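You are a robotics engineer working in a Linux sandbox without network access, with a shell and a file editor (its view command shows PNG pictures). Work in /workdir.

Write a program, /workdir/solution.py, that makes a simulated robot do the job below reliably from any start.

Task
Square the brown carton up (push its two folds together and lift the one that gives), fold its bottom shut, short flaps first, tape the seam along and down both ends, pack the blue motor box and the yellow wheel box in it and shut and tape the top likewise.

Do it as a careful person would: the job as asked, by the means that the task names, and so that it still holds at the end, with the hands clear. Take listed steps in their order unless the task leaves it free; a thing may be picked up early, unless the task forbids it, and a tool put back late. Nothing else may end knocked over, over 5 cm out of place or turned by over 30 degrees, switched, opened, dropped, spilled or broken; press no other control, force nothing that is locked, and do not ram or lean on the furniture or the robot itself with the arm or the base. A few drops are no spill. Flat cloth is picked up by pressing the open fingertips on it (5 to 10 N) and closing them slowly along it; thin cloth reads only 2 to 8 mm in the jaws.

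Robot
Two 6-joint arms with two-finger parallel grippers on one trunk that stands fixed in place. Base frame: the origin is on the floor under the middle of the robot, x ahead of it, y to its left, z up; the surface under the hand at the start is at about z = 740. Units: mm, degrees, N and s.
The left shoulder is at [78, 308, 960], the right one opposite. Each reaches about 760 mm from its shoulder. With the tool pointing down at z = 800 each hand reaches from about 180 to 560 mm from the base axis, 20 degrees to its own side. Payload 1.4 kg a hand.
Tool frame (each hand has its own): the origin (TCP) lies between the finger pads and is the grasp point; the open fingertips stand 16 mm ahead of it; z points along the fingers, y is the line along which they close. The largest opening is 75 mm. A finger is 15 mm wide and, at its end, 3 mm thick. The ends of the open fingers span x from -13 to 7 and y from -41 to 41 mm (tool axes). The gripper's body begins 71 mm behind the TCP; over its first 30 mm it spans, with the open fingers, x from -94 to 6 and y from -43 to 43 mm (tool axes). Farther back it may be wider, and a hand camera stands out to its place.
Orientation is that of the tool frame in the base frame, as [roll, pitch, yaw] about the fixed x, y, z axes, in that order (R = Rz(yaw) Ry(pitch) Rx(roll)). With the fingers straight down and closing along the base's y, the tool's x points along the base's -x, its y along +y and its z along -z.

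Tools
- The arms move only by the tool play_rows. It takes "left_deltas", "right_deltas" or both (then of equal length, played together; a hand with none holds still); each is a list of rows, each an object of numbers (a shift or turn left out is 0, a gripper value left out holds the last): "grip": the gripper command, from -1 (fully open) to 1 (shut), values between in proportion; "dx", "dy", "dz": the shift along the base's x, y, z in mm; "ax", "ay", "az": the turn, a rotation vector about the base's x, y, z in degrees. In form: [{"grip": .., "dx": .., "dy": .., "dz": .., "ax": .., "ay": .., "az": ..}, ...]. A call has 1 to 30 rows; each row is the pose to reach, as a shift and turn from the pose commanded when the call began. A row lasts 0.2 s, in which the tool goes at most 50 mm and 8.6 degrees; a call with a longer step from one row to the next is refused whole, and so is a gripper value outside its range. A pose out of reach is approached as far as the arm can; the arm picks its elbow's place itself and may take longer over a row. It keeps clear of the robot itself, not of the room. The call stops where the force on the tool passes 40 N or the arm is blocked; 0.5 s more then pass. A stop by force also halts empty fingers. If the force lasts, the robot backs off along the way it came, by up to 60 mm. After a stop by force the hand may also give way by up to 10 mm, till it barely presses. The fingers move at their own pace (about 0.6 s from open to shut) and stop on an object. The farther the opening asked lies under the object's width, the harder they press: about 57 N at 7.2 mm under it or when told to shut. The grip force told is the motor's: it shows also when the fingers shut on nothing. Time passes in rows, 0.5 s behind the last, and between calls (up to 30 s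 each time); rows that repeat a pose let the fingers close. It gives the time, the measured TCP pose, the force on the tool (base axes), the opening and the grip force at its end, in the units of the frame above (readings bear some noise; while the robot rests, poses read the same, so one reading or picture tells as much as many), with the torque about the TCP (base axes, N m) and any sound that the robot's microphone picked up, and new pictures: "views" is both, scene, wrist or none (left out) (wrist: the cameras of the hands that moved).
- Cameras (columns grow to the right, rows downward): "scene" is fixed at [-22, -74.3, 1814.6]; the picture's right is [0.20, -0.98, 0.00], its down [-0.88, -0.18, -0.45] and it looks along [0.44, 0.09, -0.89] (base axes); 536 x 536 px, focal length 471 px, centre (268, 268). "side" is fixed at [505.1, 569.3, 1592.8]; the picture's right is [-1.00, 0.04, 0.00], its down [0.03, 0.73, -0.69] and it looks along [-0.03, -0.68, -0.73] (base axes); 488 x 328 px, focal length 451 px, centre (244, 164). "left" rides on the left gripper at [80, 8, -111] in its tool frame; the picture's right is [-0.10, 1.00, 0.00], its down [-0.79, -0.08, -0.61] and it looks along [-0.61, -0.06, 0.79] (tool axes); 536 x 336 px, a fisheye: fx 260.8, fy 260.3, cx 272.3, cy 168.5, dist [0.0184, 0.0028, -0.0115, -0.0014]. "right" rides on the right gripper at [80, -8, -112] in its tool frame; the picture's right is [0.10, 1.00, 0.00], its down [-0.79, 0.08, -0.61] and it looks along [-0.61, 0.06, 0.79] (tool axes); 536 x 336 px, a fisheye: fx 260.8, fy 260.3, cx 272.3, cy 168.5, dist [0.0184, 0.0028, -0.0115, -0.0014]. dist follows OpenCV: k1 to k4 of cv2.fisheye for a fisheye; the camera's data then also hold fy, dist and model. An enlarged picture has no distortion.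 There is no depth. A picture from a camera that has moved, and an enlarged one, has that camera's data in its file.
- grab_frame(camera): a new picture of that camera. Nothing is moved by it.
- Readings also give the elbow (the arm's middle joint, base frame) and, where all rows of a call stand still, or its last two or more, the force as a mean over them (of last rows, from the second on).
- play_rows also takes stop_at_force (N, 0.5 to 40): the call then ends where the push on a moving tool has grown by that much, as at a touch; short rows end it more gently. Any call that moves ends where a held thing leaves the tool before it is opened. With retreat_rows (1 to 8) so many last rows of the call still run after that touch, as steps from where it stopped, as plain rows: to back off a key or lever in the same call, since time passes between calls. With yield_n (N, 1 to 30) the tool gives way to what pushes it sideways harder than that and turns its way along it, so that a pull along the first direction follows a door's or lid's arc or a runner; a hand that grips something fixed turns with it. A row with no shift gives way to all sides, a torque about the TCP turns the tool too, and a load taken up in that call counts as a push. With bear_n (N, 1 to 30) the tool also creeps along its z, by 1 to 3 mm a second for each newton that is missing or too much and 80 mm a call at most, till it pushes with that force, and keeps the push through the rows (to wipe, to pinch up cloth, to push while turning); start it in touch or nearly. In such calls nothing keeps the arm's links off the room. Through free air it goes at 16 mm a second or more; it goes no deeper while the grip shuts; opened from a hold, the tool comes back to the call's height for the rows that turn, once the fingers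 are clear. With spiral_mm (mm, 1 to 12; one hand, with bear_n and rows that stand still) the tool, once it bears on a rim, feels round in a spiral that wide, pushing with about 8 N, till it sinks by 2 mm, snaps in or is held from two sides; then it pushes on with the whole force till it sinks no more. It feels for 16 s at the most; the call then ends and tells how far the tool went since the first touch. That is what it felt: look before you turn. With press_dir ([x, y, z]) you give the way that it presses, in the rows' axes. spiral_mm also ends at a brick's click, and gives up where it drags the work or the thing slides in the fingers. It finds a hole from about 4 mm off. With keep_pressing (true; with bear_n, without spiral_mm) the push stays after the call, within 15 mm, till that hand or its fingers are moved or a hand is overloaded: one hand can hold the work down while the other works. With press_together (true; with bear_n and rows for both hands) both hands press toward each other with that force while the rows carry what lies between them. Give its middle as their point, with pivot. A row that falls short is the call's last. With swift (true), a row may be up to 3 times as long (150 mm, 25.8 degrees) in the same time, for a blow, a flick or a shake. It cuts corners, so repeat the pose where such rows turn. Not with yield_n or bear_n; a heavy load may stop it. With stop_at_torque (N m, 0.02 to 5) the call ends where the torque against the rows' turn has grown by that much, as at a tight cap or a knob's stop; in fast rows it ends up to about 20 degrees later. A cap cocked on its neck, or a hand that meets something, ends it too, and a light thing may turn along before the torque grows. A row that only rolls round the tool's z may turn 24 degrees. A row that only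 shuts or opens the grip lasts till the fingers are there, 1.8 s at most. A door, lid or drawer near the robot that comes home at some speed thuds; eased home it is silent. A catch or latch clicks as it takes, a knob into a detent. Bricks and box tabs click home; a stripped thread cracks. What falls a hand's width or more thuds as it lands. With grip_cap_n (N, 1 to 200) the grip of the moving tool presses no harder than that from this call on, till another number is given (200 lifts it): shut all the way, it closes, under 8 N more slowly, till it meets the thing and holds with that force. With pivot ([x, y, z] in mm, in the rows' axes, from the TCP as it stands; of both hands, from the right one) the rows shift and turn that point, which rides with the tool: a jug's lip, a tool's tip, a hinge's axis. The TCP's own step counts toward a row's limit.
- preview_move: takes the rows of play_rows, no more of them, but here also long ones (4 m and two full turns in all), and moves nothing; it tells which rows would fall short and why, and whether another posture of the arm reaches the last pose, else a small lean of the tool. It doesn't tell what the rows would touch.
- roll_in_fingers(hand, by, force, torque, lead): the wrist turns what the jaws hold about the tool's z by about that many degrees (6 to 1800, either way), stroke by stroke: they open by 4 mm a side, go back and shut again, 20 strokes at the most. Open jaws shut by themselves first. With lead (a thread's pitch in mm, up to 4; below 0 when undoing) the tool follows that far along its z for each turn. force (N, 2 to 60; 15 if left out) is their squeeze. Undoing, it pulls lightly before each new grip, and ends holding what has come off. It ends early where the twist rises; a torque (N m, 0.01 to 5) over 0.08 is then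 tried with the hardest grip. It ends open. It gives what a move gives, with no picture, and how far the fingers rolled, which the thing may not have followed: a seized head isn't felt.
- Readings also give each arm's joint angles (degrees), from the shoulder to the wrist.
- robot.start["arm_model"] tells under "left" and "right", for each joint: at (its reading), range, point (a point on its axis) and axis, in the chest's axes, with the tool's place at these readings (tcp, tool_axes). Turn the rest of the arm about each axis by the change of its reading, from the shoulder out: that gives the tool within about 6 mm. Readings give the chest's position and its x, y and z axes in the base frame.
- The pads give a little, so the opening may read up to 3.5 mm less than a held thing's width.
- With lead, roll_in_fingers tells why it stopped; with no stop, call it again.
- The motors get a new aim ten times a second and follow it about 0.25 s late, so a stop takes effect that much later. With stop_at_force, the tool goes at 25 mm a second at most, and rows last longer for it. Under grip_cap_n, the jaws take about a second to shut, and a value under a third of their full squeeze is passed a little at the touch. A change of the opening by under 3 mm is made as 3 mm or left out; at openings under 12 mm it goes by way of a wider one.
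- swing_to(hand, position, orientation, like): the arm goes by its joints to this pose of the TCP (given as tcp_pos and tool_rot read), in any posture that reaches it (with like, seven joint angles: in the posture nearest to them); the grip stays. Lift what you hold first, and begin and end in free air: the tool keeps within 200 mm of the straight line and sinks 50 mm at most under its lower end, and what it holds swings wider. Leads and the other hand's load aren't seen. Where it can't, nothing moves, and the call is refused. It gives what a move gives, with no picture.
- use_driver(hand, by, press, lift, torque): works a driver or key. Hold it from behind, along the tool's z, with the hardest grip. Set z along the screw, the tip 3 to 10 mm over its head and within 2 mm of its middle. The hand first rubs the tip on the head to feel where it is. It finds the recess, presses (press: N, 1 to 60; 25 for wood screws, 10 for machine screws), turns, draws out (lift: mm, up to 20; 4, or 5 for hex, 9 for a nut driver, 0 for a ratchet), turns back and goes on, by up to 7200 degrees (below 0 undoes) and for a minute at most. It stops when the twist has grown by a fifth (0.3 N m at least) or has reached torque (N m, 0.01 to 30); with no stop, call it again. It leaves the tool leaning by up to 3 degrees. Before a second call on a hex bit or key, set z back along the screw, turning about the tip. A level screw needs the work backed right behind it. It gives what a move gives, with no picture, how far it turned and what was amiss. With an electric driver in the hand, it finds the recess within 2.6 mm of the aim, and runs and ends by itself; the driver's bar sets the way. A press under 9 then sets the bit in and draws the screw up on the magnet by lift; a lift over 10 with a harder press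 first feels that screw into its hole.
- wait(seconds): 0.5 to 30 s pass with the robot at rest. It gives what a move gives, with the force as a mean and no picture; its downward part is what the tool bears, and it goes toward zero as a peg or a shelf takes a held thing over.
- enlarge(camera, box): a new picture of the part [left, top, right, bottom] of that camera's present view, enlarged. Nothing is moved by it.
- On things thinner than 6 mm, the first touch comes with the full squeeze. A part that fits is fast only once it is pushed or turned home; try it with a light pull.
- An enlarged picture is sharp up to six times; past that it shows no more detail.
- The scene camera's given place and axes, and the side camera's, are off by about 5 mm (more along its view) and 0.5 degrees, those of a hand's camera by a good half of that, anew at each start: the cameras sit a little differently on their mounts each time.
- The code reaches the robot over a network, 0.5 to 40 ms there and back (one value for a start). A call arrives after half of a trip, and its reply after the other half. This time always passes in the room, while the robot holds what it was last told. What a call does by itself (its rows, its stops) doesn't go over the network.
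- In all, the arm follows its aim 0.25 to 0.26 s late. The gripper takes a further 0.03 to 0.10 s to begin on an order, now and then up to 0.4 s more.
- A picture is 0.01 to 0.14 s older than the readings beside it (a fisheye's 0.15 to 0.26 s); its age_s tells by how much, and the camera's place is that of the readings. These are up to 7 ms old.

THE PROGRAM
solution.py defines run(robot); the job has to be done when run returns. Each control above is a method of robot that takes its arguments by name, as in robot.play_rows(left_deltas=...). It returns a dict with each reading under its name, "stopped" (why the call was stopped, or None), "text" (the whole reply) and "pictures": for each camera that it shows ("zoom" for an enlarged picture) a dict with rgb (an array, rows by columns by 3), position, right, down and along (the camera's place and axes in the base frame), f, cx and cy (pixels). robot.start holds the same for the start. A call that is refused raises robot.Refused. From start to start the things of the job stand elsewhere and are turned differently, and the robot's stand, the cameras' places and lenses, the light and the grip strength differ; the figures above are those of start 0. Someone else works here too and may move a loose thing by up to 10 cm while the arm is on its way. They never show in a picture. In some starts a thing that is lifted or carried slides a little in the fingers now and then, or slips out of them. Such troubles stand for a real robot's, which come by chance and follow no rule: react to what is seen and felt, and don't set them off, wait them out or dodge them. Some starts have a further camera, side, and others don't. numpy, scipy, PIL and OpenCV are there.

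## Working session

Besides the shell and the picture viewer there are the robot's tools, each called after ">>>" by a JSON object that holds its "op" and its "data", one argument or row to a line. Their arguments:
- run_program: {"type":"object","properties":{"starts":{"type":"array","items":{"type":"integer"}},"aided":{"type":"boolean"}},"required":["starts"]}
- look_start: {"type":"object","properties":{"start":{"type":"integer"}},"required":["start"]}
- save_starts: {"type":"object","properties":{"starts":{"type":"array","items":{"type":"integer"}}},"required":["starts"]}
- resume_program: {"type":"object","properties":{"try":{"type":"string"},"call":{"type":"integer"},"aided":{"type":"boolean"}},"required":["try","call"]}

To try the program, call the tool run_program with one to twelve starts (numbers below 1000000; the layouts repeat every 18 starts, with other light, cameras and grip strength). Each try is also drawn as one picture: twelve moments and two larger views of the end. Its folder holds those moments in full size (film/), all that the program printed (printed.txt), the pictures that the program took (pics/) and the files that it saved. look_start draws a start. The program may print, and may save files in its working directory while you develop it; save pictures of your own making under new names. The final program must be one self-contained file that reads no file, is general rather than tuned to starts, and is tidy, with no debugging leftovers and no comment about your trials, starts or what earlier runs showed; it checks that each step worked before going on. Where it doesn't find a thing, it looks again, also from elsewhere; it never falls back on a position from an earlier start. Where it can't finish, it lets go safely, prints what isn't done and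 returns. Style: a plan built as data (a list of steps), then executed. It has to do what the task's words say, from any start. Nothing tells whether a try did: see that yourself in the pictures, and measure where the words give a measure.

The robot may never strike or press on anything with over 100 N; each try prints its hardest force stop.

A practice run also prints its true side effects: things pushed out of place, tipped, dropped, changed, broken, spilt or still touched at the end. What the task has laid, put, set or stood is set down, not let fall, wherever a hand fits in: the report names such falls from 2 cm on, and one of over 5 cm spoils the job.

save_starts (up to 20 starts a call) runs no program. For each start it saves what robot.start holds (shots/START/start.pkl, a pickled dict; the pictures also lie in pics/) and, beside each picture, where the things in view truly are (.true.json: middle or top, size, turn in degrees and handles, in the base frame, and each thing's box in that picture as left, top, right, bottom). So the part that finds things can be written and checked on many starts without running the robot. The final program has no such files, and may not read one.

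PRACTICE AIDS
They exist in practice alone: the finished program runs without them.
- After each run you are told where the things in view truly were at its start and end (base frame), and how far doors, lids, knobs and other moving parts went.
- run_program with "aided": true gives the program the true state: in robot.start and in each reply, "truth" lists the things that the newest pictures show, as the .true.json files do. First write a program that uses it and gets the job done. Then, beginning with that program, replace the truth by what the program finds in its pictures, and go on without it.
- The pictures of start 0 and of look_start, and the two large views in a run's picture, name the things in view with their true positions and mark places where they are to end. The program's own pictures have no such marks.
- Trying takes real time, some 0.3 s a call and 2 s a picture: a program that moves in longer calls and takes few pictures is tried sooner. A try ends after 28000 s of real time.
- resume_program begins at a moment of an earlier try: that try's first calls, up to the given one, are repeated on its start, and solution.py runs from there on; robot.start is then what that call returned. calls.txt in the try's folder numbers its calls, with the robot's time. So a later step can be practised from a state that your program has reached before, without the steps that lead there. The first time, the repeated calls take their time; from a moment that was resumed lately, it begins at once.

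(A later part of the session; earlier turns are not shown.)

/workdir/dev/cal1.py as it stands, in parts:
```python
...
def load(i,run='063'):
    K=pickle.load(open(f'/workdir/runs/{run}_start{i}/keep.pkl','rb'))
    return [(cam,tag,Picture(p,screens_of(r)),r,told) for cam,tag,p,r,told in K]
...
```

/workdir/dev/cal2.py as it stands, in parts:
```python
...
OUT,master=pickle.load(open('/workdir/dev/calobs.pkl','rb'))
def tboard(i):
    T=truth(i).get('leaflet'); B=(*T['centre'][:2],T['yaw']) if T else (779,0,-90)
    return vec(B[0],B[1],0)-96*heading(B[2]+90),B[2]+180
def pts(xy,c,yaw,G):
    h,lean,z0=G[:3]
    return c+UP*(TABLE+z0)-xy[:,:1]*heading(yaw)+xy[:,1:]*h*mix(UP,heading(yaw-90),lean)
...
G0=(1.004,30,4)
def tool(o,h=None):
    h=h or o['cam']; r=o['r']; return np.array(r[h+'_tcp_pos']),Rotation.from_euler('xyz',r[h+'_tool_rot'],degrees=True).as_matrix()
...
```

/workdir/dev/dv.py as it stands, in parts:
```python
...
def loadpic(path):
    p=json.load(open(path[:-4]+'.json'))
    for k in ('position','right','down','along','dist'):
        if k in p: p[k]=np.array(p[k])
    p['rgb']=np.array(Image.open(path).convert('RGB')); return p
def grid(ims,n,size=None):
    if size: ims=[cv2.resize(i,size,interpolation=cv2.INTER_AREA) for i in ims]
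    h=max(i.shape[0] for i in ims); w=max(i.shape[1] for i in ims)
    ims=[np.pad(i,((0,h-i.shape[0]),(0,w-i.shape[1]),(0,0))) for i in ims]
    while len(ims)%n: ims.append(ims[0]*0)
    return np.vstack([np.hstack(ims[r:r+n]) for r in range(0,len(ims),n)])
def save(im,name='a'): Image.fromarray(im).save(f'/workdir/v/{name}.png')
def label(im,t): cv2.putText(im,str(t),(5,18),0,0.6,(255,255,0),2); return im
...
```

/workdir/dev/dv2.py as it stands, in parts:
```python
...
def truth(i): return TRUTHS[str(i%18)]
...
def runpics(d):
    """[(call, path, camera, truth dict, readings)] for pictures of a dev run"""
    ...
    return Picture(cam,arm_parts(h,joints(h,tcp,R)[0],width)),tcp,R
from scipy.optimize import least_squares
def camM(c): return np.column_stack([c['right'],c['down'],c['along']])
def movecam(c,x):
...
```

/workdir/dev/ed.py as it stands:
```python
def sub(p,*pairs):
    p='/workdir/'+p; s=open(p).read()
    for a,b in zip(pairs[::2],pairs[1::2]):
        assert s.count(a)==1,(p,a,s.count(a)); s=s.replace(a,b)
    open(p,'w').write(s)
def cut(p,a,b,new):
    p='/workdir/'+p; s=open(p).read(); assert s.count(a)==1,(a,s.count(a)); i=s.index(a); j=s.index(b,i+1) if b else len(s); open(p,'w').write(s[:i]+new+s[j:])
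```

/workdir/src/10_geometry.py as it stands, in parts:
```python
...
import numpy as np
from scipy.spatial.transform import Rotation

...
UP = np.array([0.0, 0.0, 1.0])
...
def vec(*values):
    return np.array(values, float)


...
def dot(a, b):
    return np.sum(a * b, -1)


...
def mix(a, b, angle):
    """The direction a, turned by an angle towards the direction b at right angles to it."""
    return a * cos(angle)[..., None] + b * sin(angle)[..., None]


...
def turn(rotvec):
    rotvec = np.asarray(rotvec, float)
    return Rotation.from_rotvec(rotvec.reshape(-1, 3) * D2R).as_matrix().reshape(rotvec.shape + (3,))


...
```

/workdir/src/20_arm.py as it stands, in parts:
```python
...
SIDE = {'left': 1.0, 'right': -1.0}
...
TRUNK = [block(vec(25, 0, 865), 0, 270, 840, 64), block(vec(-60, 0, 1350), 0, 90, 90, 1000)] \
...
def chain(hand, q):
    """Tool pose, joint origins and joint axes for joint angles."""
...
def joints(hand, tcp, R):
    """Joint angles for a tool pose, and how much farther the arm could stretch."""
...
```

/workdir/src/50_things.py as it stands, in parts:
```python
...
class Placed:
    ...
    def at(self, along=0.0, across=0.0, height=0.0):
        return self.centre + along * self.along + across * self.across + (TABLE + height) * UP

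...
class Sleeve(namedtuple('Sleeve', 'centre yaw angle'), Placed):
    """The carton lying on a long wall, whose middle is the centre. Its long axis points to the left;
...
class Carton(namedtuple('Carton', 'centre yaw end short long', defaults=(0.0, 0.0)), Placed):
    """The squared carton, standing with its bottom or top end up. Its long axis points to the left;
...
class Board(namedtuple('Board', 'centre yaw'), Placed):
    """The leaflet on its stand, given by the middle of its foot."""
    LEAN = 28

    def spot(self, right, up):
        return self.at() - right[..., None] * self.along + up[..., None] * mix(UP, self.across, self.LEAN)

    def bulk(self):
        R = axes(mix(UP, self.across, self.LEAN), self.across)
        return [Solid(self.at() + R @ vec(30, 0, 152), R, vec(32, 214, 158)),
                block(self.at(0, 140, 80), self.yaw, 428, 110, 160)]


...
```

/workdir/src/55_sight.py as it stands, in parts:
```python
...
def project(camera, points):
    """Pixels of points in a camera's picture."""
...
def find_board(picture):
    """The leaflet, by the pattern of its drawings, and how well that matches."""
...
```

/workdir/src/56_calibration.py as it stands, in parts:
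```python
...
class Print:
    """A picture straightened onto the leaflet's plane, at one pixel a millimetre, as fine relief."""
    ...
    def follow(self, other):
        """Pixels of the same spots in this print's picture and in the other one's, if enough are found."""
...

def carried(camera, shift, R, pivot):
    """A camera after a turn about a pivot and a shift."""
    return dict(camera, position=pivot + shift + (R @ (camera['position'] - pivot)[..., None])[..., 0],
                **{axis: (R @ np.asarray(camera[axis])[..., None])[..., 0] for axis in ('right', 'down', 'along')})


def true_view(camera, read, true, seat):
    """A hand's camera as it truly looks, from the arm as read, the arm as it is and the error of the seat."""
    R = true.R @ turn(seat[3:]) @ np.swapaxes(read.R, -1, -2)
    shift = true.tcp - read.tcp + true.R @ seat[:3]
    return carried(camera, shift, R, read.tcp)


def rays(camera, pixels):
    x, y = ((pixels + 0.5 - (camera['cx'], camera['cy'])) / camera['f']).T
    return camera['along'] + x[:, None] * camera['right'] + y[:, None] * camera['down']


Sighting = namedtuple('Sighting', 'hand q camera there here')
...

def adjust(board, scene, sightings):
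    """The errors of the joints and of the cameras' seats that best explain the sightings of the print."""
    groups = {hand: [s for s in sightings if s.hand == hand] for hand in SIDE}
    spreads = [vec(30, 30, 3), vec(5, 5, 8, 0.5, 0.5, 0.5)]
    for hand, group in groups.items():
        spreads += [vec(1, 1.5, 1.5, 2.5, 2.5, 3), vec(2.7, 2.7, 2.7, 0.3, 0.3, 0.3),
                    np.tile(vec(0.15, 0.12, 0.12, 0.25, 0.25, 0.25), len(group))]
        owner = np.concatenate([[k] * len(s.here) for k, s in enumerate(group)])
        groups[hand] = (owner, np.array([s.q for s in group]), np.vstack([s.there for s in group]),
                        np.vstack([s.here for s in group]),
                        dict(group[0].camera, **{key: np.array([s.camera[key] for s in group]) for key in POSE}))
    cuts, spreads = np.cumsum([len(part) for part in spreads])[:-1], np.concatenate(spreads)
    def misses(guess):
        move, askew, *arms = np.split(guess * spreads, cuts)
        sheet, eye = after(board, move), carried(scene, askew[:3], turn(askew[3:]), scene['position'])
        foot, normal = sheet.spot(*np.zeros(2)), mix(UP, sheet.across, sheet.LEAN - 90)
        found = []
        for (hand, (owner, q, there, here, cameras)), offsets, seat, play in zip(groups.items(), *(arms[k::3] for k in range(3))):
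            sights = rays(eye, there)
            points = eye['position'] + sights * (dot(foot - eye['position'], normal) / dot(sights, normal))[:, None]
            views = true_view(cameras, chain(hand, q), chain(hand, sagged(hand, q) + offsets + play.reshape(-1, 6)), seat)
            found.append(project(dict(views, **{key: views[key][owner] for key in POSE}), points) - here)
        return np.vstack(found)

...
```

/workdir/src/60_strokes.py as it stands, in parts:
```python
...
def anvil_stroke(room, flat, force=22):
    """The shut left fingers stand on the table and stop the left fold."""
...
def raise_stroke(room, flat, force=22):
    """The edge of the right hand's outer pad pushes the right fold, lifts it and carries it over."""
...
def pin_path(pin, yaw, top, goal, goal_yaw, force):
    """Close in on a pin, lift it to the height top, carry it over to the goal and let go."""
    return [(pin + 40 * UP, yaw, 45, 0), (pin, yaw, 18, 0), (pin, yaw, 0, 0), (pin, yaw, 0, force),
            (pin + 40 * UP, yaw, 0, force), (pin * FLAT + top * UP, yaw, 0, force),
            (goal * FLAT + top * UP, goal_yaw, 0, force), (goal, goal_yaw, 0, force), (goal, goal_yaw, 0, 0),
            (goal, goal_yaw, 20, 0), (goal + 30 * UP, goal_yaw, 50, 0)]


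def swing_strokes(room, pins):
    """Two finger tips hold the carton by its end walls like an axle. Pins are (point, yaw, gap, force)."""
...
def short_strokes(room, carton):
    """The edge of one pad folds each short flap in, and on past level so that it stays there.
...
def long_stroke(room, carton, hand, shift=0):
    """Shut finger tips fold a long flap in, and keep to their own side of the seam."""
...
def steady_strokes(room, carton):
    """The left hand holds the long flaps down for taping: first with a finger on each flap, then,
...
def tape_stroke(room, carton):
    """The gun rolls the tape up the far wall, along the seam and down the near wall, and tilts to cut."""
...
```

```bash
cd /workdir; python3 - <<'E'
exec(open('dev/ed.py').read())
sub('src/56_calibration.py','sagged(hand, q) + offsets','q + offsets',"def carried(camera","POSE = ('position', 'right', 'down', 'along')\n\n\ndef carried(camera","for axis in ('right', 'down', 'along')})","for axis in POSE[1:]})")
sub('src/10_geometry.py','from scipy.spatial','from scipy.optimize import least_squares\nfrom scipy.spatial')
sub('src/50_things.py','LEAN = 28','LEAN = 30',"return self.at() - right","return self.at(0, 0, 4) - right")
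E
cat > /tmp/a.py <<'E'
exec(open('dev/cal1.py').read()); exec(open('dev/cal2.py').read())
np.set_printoptions(precision=1); ALL={}
for i in (14,4,15,0,1,7,10,12):
    K=load(i); board,q=find_board(K[3][2]); t=time.time()
    ref=Print(K[4][2],board,(np.abs(Print.RIGHT)<205)&(np.abs(Print.HEIGHT-150)<145)); S=[]
    for cam,tag,pic,r,told in K[5:]:
        m=ref.follow(Print(pic,board))
        if m: S.append(Sighting(cam,joints(cam,*tool({'r':r},cam))[0],{k:v for k,v in pic.camera.items() if k!='rgb'},*m))
    t1=time.time(); sc={k:v for k,v in K[4][2].camera.items() if k!='rgb'}; C=adjust(board,sc,S); ALL[i]=(tuple(board),sc,[tuple(s) for s in S])
    B=tboard(i); print(i,len(S),int(np.mean([len(s.here) for s in S])),'t %.1f %.1f'%(t1-t,time.time()-t1),'miss %.2f %.2f'%C.misses,'board',(C.board.centre-B[0])[:2],round(C.board.yaw-B[1],1),'scene',C.scene)
    for h in SIDE: print('     ',C.offsets[h],C.seats[h])
pickle.dump(ALL,open('dev/sight.pkl','wb'))
E
time python3 /tmp/a.py
```

```text
14 28 43 t 2.4 3.9 miss 0.24 0.48 board [-3.   5.1] -0.1 scene [ -5.2   1.5 -11.1  -0.3   0.4  -0.2]
      [ 0.5  0.8 -0.2  2.5  1.8 -4.3] [-0.8  2.1  1.6  0.3 -0.1  0. ]
      [ 0.   0.3  0.1  2.4  0.2 -3. ] [ 5.8  1.5 -4.1 -0.1  0.2 -0. ]
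4 26 59 t 2.5 3.0 miss 0.23 0.77 board [8.  6.1] -1.5 scene [13.4  8.7  7.1 -0.2  0.1 -1.9]
      [ 0.5  0.4 -0.6 -3.1 -0.6 -1.5] [ 0.2 -0.9  0.5 -0.2  0.2  0. ]
      [-1.6  0.  -0.2 -0.9 -0.7  4.7] [ 2.7  1.1  0.3 -0.3  0.1  0. ]
15 24 53 t 2.4 3.4 miss 0.28 0.55 board [12.6  9.6] 1.5 scene [ -0.5   9.8 -13.3  -0.3   1.2   1.3]
      [-1.5  1.7 -0.3  1.7  1.3 -3. ] [1.  0.7 1.  0.1 0.1 0. ]
      [ 2.4  0.4 -0.3 -2.2  1.7 -1. ] [ 1.3  0.2 -1.2  0.   0.2 -0. ]
0 24 58 t 2.6 2.9 miss 0.24 0.45 board [2.6 0.9] 0.4 scene [ 7.4  5.5 -3.4 -0.9  0.3  0.1]
      [-0.3  0.6  0.3 -0.4 -0.1  0.1] [ 0.5  0.7 -0.4 -0.3 -0.1 -0. ]
      [ 0.1  0.2 -0.3  0.3  0.2  0.3] [-3.4 -2.3  0.1  0.1 -0.1  0. ]
1 27 59 t 3.0 3.6 miss 0.26 0.46 board [-2.4 -1.9] 0.1 scene [ 5.6  8.8 -1.6 -0.1  0.4  0. ]
      [-0.6  0.6  0.4  0.6 -0.6  1.7] [ 1.1  3.1 -3.3 -0.1 -0.1 -0. ]
      [ 0.2  0.1  0.1 -0.3  0.6  0.5] [ 1.3  1.5  2.4  0.1 -0.3 -0. ]
7 28 58 t 2.9 4.2 miss 0.27 0.62 board [-37.3  -6. ] 2.2 scene [-1.8 -0.6  4.  -0.2 -0.  -0. ]
      [ 0.6  0.9 -0.4  1.2  0.5 -3.8] [ 1.2  2.6  0.8 -0.2 -0.1  0. ]
      [ 0.3  0.4 -0.3  1.7  2.1 -0.1] [-2.7 -2.   4.8  0.3 -0.1  0. ]
10 28 45 t 2.6 3.9 miss 0.27 0.45 board [-4.3 -0.8] -1.1 scene [ 1.6  0.  -1.8 -0.3 -0.1 -0.3]
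      [ 1.1  0.7 -0.  -0.6  1.3 -1.7] [-2.3 -2.5 -0.4  0.2 -0.   0. ]
      [-0.6  0.   0.2  1.9  1.4  3.7] [-0.9 -1.4 -1.8  0.1 -0.   0.1]
12 28 43 t 2.4 3.1 miss 0.26 0.56 board [-7.2  0.7] 0.6 scene [-2.   1.8 -5.  -0.   0.5  1. ]
      [-2.   0.7  0.9  2.7 -2.8  1.1] [ 0.3  0.6 -0.1  0.  -0.4 -0. ]
      [ 0.6 -0.6  0.9 -0.6  1.   1.2] [-6.1  4.2  2.1 -0.2  0.1 -0. ]
real	1m8.549s
user	1m37.938s
sys	0m0.903s
```

```bash
cd /workdir; cat > /tmp/a.py <<'E'
exec(open('dev/cal1.py').read()); exec(open('dev/cal2.py').read())
np.set_printoptions(precision=1); ALL=pickle.load(open('dev/sight.pkl','rb')); ims=[]; TIPS={}
for i in (14,4,15,0,1,7,10,12):
    K=load(i); b,sc,S=ALL[i]; C=adjust(Board(*b),sc,[Sighting(*s) for s in S])
    for h in SIDE:
        ks=[k for k in K[5:] if k[0]==h]; M=np.percentile([k[2].camera['rgb'].max(-1) for k in ks],75,axis=0).astype(np.float32)
        q=joints(h,*tool({'r':ks[0][3]},h))[0]; L=chain(h,q); cam=ks[0][2].camera; cc=true_view(cam,L,L,C.seats[h])
        P=L.tcp+vec((7,-37.5,16),(7,37.5,16))@L.R.T; a,bb=project(cam,P),project(cc,P); tips=[]
        for x,y in a:
            x0,y0=int(x)-20,int(y)-20; w=cv2.resize(M[y0:y0+40,x0:x0+40],None,fx=4,fy=4,interpolation=cv2.INTER_CUBIC); d=w<(np.median(w[:20])+np.percentile(w,3))/2
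            yy=np.where(d.sum(1)>6)[0][0]; xx=np.where(d[yy+8])[0].mean(); tips.append((x0+xx/4,y0+yy/4))
        tips=np.array(tips); TIPS[i,h]=tips; f=lambda e:vec(*e.mean(0),e[1,0]-e[0,0])
        print(i,h[0],C.seats[h][:3],'raw',f(tips-a),'cal',f(tips-bb),ks[0][3][h+'_width'])
        if i in(14,12): ims.append(cv2.resize(np.dstack([M[100:280,150:400]]*3).astype(np.uint8),None,fx=2,fy=2))
save(grid(ims,2))
E
time python3 /tmp/a.py
```

```text
14 l [-0.8  2.1  1.6] raw [-4.7 -0.1  4.5] cal [-1.3 -0.6  3.2] 75.0
14 r [ 5.8  1.5 -4.1] raw [-4.6  7.1 -0.1] cal [-1.1  2.3  5.2] 75.0
4 l [ 0.2 -0.9  0.5] raw [2.5 2.7 7.7] cal [1.1 2.  7.4] 75.0
4 r [2.7 1.1 0.3] raw [-1.2  3.6  5.1] cal [ 1.3 -0.5  6. ] 75.0
15 l [1.  0.7 1. ] raw [-1.2  3.4  5.7] cal [-0.3  1.   5.6] 75.0
15 r [ 1.3  0.2 -1.2] raw [-3.8  2.9  3.6] cal [-3.3  2.   5.1] 75.0
0 l [ 0.5  0.7 -0.4] raw [-2.   4.1  6.9] cal [-0.6  3.6  7.4] 74.9
0 r [-3.4 -2.3  0.1] raw [ 2.5 -2.6  7.9] cal [-2.1  2.2  6.4] 74.9
1 l [ 1.1  3.1 -3.3] raw [-4.   2.9  2.6] cal [1.  3.7 5.6] 75.0
1 r [1.3 1.5 2.4] raw [0.4 5.  5.9] cal [3.1 1.2 4.6] 75.0
7 l [1.2 2.6 0.8] raw [-1.   0.8  6.2] cal [ 3.3 -1.9  6.4] 75.0
7 r [-2.7 -2.   4.8] raw [ 2.4 -0.8 11.6] cal [-1.7 -1.3  7.1] 75.0
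10 l [-2.3 -2.5 -0.4] raw [ 3.7 -2.1  8.4] cal [-0.3  2.   7.4] 75.0
10 r [-0.9 -1.4 -1.8] raw [1.3 0.2 4.2] cal [-1.3  2.9  5.3] 75.0
12 l [ 0.3  0.6 -0.1] raw [-0.8  3.9  7.1] cal [0.1 3.6 7.3] 75.0
12 r [-6.1  4.2  2.1] raw [-4.  -2.7 13.4] cal [2.4 5.5 8.6] 75.0
real	0m36.700s
user	0m53.005s
sys	0m0.204s
```

```bash
cd /workdir; cat >> dev/cal2.py <<'E'
def workposes():
    W={h:[] for h in SIDE}
    for d in ('runs/057_start9','runs/058_start0'):
        for l in open('/workdir/'+d+'/truth.jsonl'):
            l=json.loads(l)
            for h in SIDE:
                p,e,_=l[3][h]
                if p and p[2]<960 and abs(p[1])<330: W[h].append(joints(h,np.array(p),Rotation.from_euler('xyz',e,degrees=True).as_matrix())[0])
    return {h:np.array(v) for h,v in W.items()}
def seen_at(C,sc,W,C0):
    """where C0's scene camera would put the tips that C predicts (on the same level)"""
    out={}
    for h in SIDE:
        P=chain(h,W[h]+C.offsets[h]).tcp; e,e0=(carried(sc,c.scene[:3],turn(c.scene[3:]),sc['position']) for c in (C,C0))
        Q=(P-e['position'])@camM(e)@camM(e0).T+e0['position']; out[h]=Q-chain(h,W[h]+C0.offsets[h]).tcp
    return out
E
cat > /tmp/a.py <<'E'
exec(open('dev/cal2.py').read())
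np.set_printoptions(precision=1); ALL=pickle.load(open('dev/sight.pkl','rb')); W=workposes(); print([len(w) for w in W.values()])
src=open('src/56_calibration.py').read(); src=src[src.index('def adjust'):]
exec(src.replace('def adjust','def adjust_fixed').replace('vec(30, 30, 3)','vec(0.7,0.7,0.3)'))
rms=lambda D:' '.join(str(np.sqrt((d**2).mean(0))) for d in D.values())
for i in (14,4,15,0,1,10,12):
    b,sc,S=ALL[i]; S=[Sighting(*s) for s in S]; C=adjust(Board(*b),sc,S); Cf=adjust_fixed(Board(*tboard(i)),sc,S)
    Z=C._replace(scene=np.zeros(6),offsets={h:np.zeros(6) for h in SIDE})
    print(i,'%.2f %.2f'%(C.misses[1],Cf.misses[1]),'none',rms(seen_at(Z,sc,W,Cf)),'free',rms(seen_at(C,sc,W,Cf)),'half',rms(seen_at(adjust(Board(*b),sc,S[::2]),sc,W,Cf)),'|',rms(seen_at(adjust(Board(*b),sc,S[1::2]),sc,W,Cf)))
E
time python3 /tmp/a.py
```

```text
[0, 0]Traceback (most recent call last):
  File "/tmp/a.py", line 9, in <module>
    print(i,'%.2f %.2f'%(C.misses[1],Cf.misses[1]),'none',rms(seen_at(Z,sc,W,Cf)),'free',rms(seen_at(C,sc,W,Cf)),'half',rms(seen_at(adjust(Board(*b),sc,S[::2]),sc,W,Cf)),'|',rms(seen_at(adjust(Board(*b),sc,S[1::2]),sc,W,Cf)))
                                                              ~~~~~~~^^^^^^^^^^^
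  File "<string>", line 46, in seen_at
ValueError: operands could not be broadcast together with shapes (0,) (6,) 

real	0m7.798s
user	0m12.342s
sys	0m0.072s
```

```bash
cd /workdir; python3 - <<'E'
exec(open('dev/ed.py').read())
cut('dev/cal2.py','def workposes','def seen_at','''def workposes():
    c=Carton(vec(450,-20,0),88,'bottom'); t=c._replace(yaw=150); fl=Sleeve(vec(450,20,0),88,2)
    S=[short_strokes(TRUNK,c),{h:long_stroke(TRUNK,t,h) for h in SIDE},swing_strokes(TRUNK,pin_path(c.at(0,-15,96),88,900,c.at(0,10,95),88,5)),{'left':anvil_stroke(TRUNK,fl),'right':raise_stroke(TRUNK,fl)},{'left':steady_strokes(TRUNK,t)[0],'right':tape_stroke(TRUNK,t)}]
    return {h:np.vstack([s[h].q for s in S]) for h in SIDE}
''')
E
time python3 /tmp/a.py
```

```text
[57, 86]
14 0.48 0.51 none [5.1 7.6 2.3] [7.1 3.5 3.7] free [1.  0.5 2.4] [0.8 2.  2.6] half [0.6 1.1 0.7] [0.9 1.6 1.8] | [0.3 0.5 1.1] [1.3 1.5 2.7]
4 0.77 0.87 none [4.2 3.3 4.5] [3.8 3.5 1.8] free [0.6 0.5 3.1] [0.6 1.3 2.5] half [1.2 0.7 5.4] [0.9 1.4 3.4] | [0.6 0.6 1.7] [0.4 1.3 2.4]
15 0.55 0.57 none [19.2 10.5  3.8] [13.3  8.9 16.8] free [0.5 1.2 3.1] [0.4 1.1 2.8] half [1.3 1.5 6.5] [1.4 1.4 3.8] | [0.3 0.2 3.3] [2.5 1.3 4.2]
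0 0.45 0.45 none [ 3.3 10.1  4.1] [4.1 8.1 6.1] free [0.6 0.1 1.2] [0.3 0.2 1. ] half [0.9 1.1 2.7] [0.3 0.2 1.7] | [1.2 1.  2.3] [1.6 0.7 2.5]
1 0.46 0.46 none [1.8 4.1 4. ] [1.  6.7 0.9] free [0.1 0.1 0. ] [0. 0. 0.] half [0.6 1.3 2. ] [1.5 0.8 1.2] | [0.8 1.1 0.4] [0.1 0.6 0.5]
10 0.45 0.45 none [3.7 1.8 8.7] [4.7 1.9 6.8] free [0.5 0.8 1.5] [0.3 1.1 1.1] half [0.8 0.4 0.6] [0.3 0.5 0.7] | [1.1 1.9 4.4] [1.  2.1 3.8]
12 0.56 0.55 none [3.7 6.8 6.9] [1.6 4.7 3.2] free [1.1 0.3 2.3] [0.8 1.8 2.3] half [0.6 0.2 2.7] [0.4 1.5 1.6] | [1.9 1.3 4.3] [1.3 3.  2.7]
real	1m14.968s
user	1m57.294s
sys	0m0.618s
```

```bash
cd /workdir; cat > /tmp/a.py <<'E'
exec(open('dev/cal2.py').read())
np.set_printoptions(precision=1); ALL=pickle.load(open('dev/sight.pkl','rb')); W=workposes()
def zerr(C,sc,i):
    o=[o for o in OUT[i][1] if o['tag']=='zoom'][0]; e=carried(sc,C.scene[:3],turn(C.scene[3:]),sc['position']); b=C.board
    s=rays(e,o['px']); n=mix(UP,b.across,b.LEAN-90); P=e['position']+s*(dot(b.spot(*np.zeros(2))-e['position'],n)/dot(s,n))[:,None]
    Q=pts(o['xy'],b.centre,b.yaw,G0); return vec((P-Q)[:,2].mean(),100*(P.std(0).sum()/Q.std(0).sum()-1))
for i in (14,4,15,0,1,7,10,12):
    b,sc,S=ALL[i]; S=[Sighting(*s) for s in S]
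    print(i,*[zerr(adjust(Board(*b),sc,s),sc,i) for s in (S,S[::2],S[1::2])])
E
time python3 /tmp/a.py
```

```text
14 [1.1 0.2] [0.9 0.3] [-1.1  0.3]
4 [0.7 0. ] [0.9 0.1] [1.1 0. ]
15 [-3.6  0.2] [-1.6  0.3] [-1.9  0.2]
0 [-1.   0.2] [-0.7  0.3] [-0.9  0.2]
1 [-2.4 -0.5] [-1.2 -0.7] [-1.9 -0.6]
7 [-2.5  0.5] [-3.2  0.9] [-1.2  0.5]
10 [0.4 0.1] [-0.9  0.3] [ 0.8 -0.2]
12 [ 2.1 -0.3] [ 1.3 -0.3] [ 3.7 -0.6]
real	0m48.417s
user	1m21.050s
sys	0m0.291s
```

```bash
cd /workdir; cat > /tmp/a.py <<'E'
exec(open('dev/dv2.py').read())
ims=[]
for d in ('runs/057_start9','runs/058_start0'):
    for c,f,cam,T,r in runpics(d):
        if cam=='right' and 'red tape gun' in T: ims.append(label(loadpic(f)['rgb'].copy(),f[5:8]+' '+str(c)))
print(len(ims)); ims=ims[::2][:6]
for f in sorted(glob.glob('runs/058_start0/pics/*right.png'))[-9:-8]: print(f)
save(grid(ims,3))
E
python3 /tmp/a.py; ls runs/057_start9 runs/058_start0/film
```

```text
20
runs/058_start0/pics/168_right.png
runs/057_start9:
calls.txt
film
film.png
pics
printed.txt
solution.py
state.json
truth.jsonl
x01_sc.png
x02_sc.png
x03_sc.png
x04_sc.png
x05_sc.png
x06_sc.png
x07_sc.png
x08_sc.png
x09_sc.png
x10_sc.png
x11_sc.png
x12_sc.png
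x13_sc.png
x14_sc.png
x15_sc.png
x16_sc.png

runs/058_start0/film:
00_0s.png
01_50s.png
02_102s.png
03_162s.png
04_236s.png
05_338s.png
06_461s.png
07_527s.png
08_627s.png
09_683s.png
10_762s.png
11_894s.png
```

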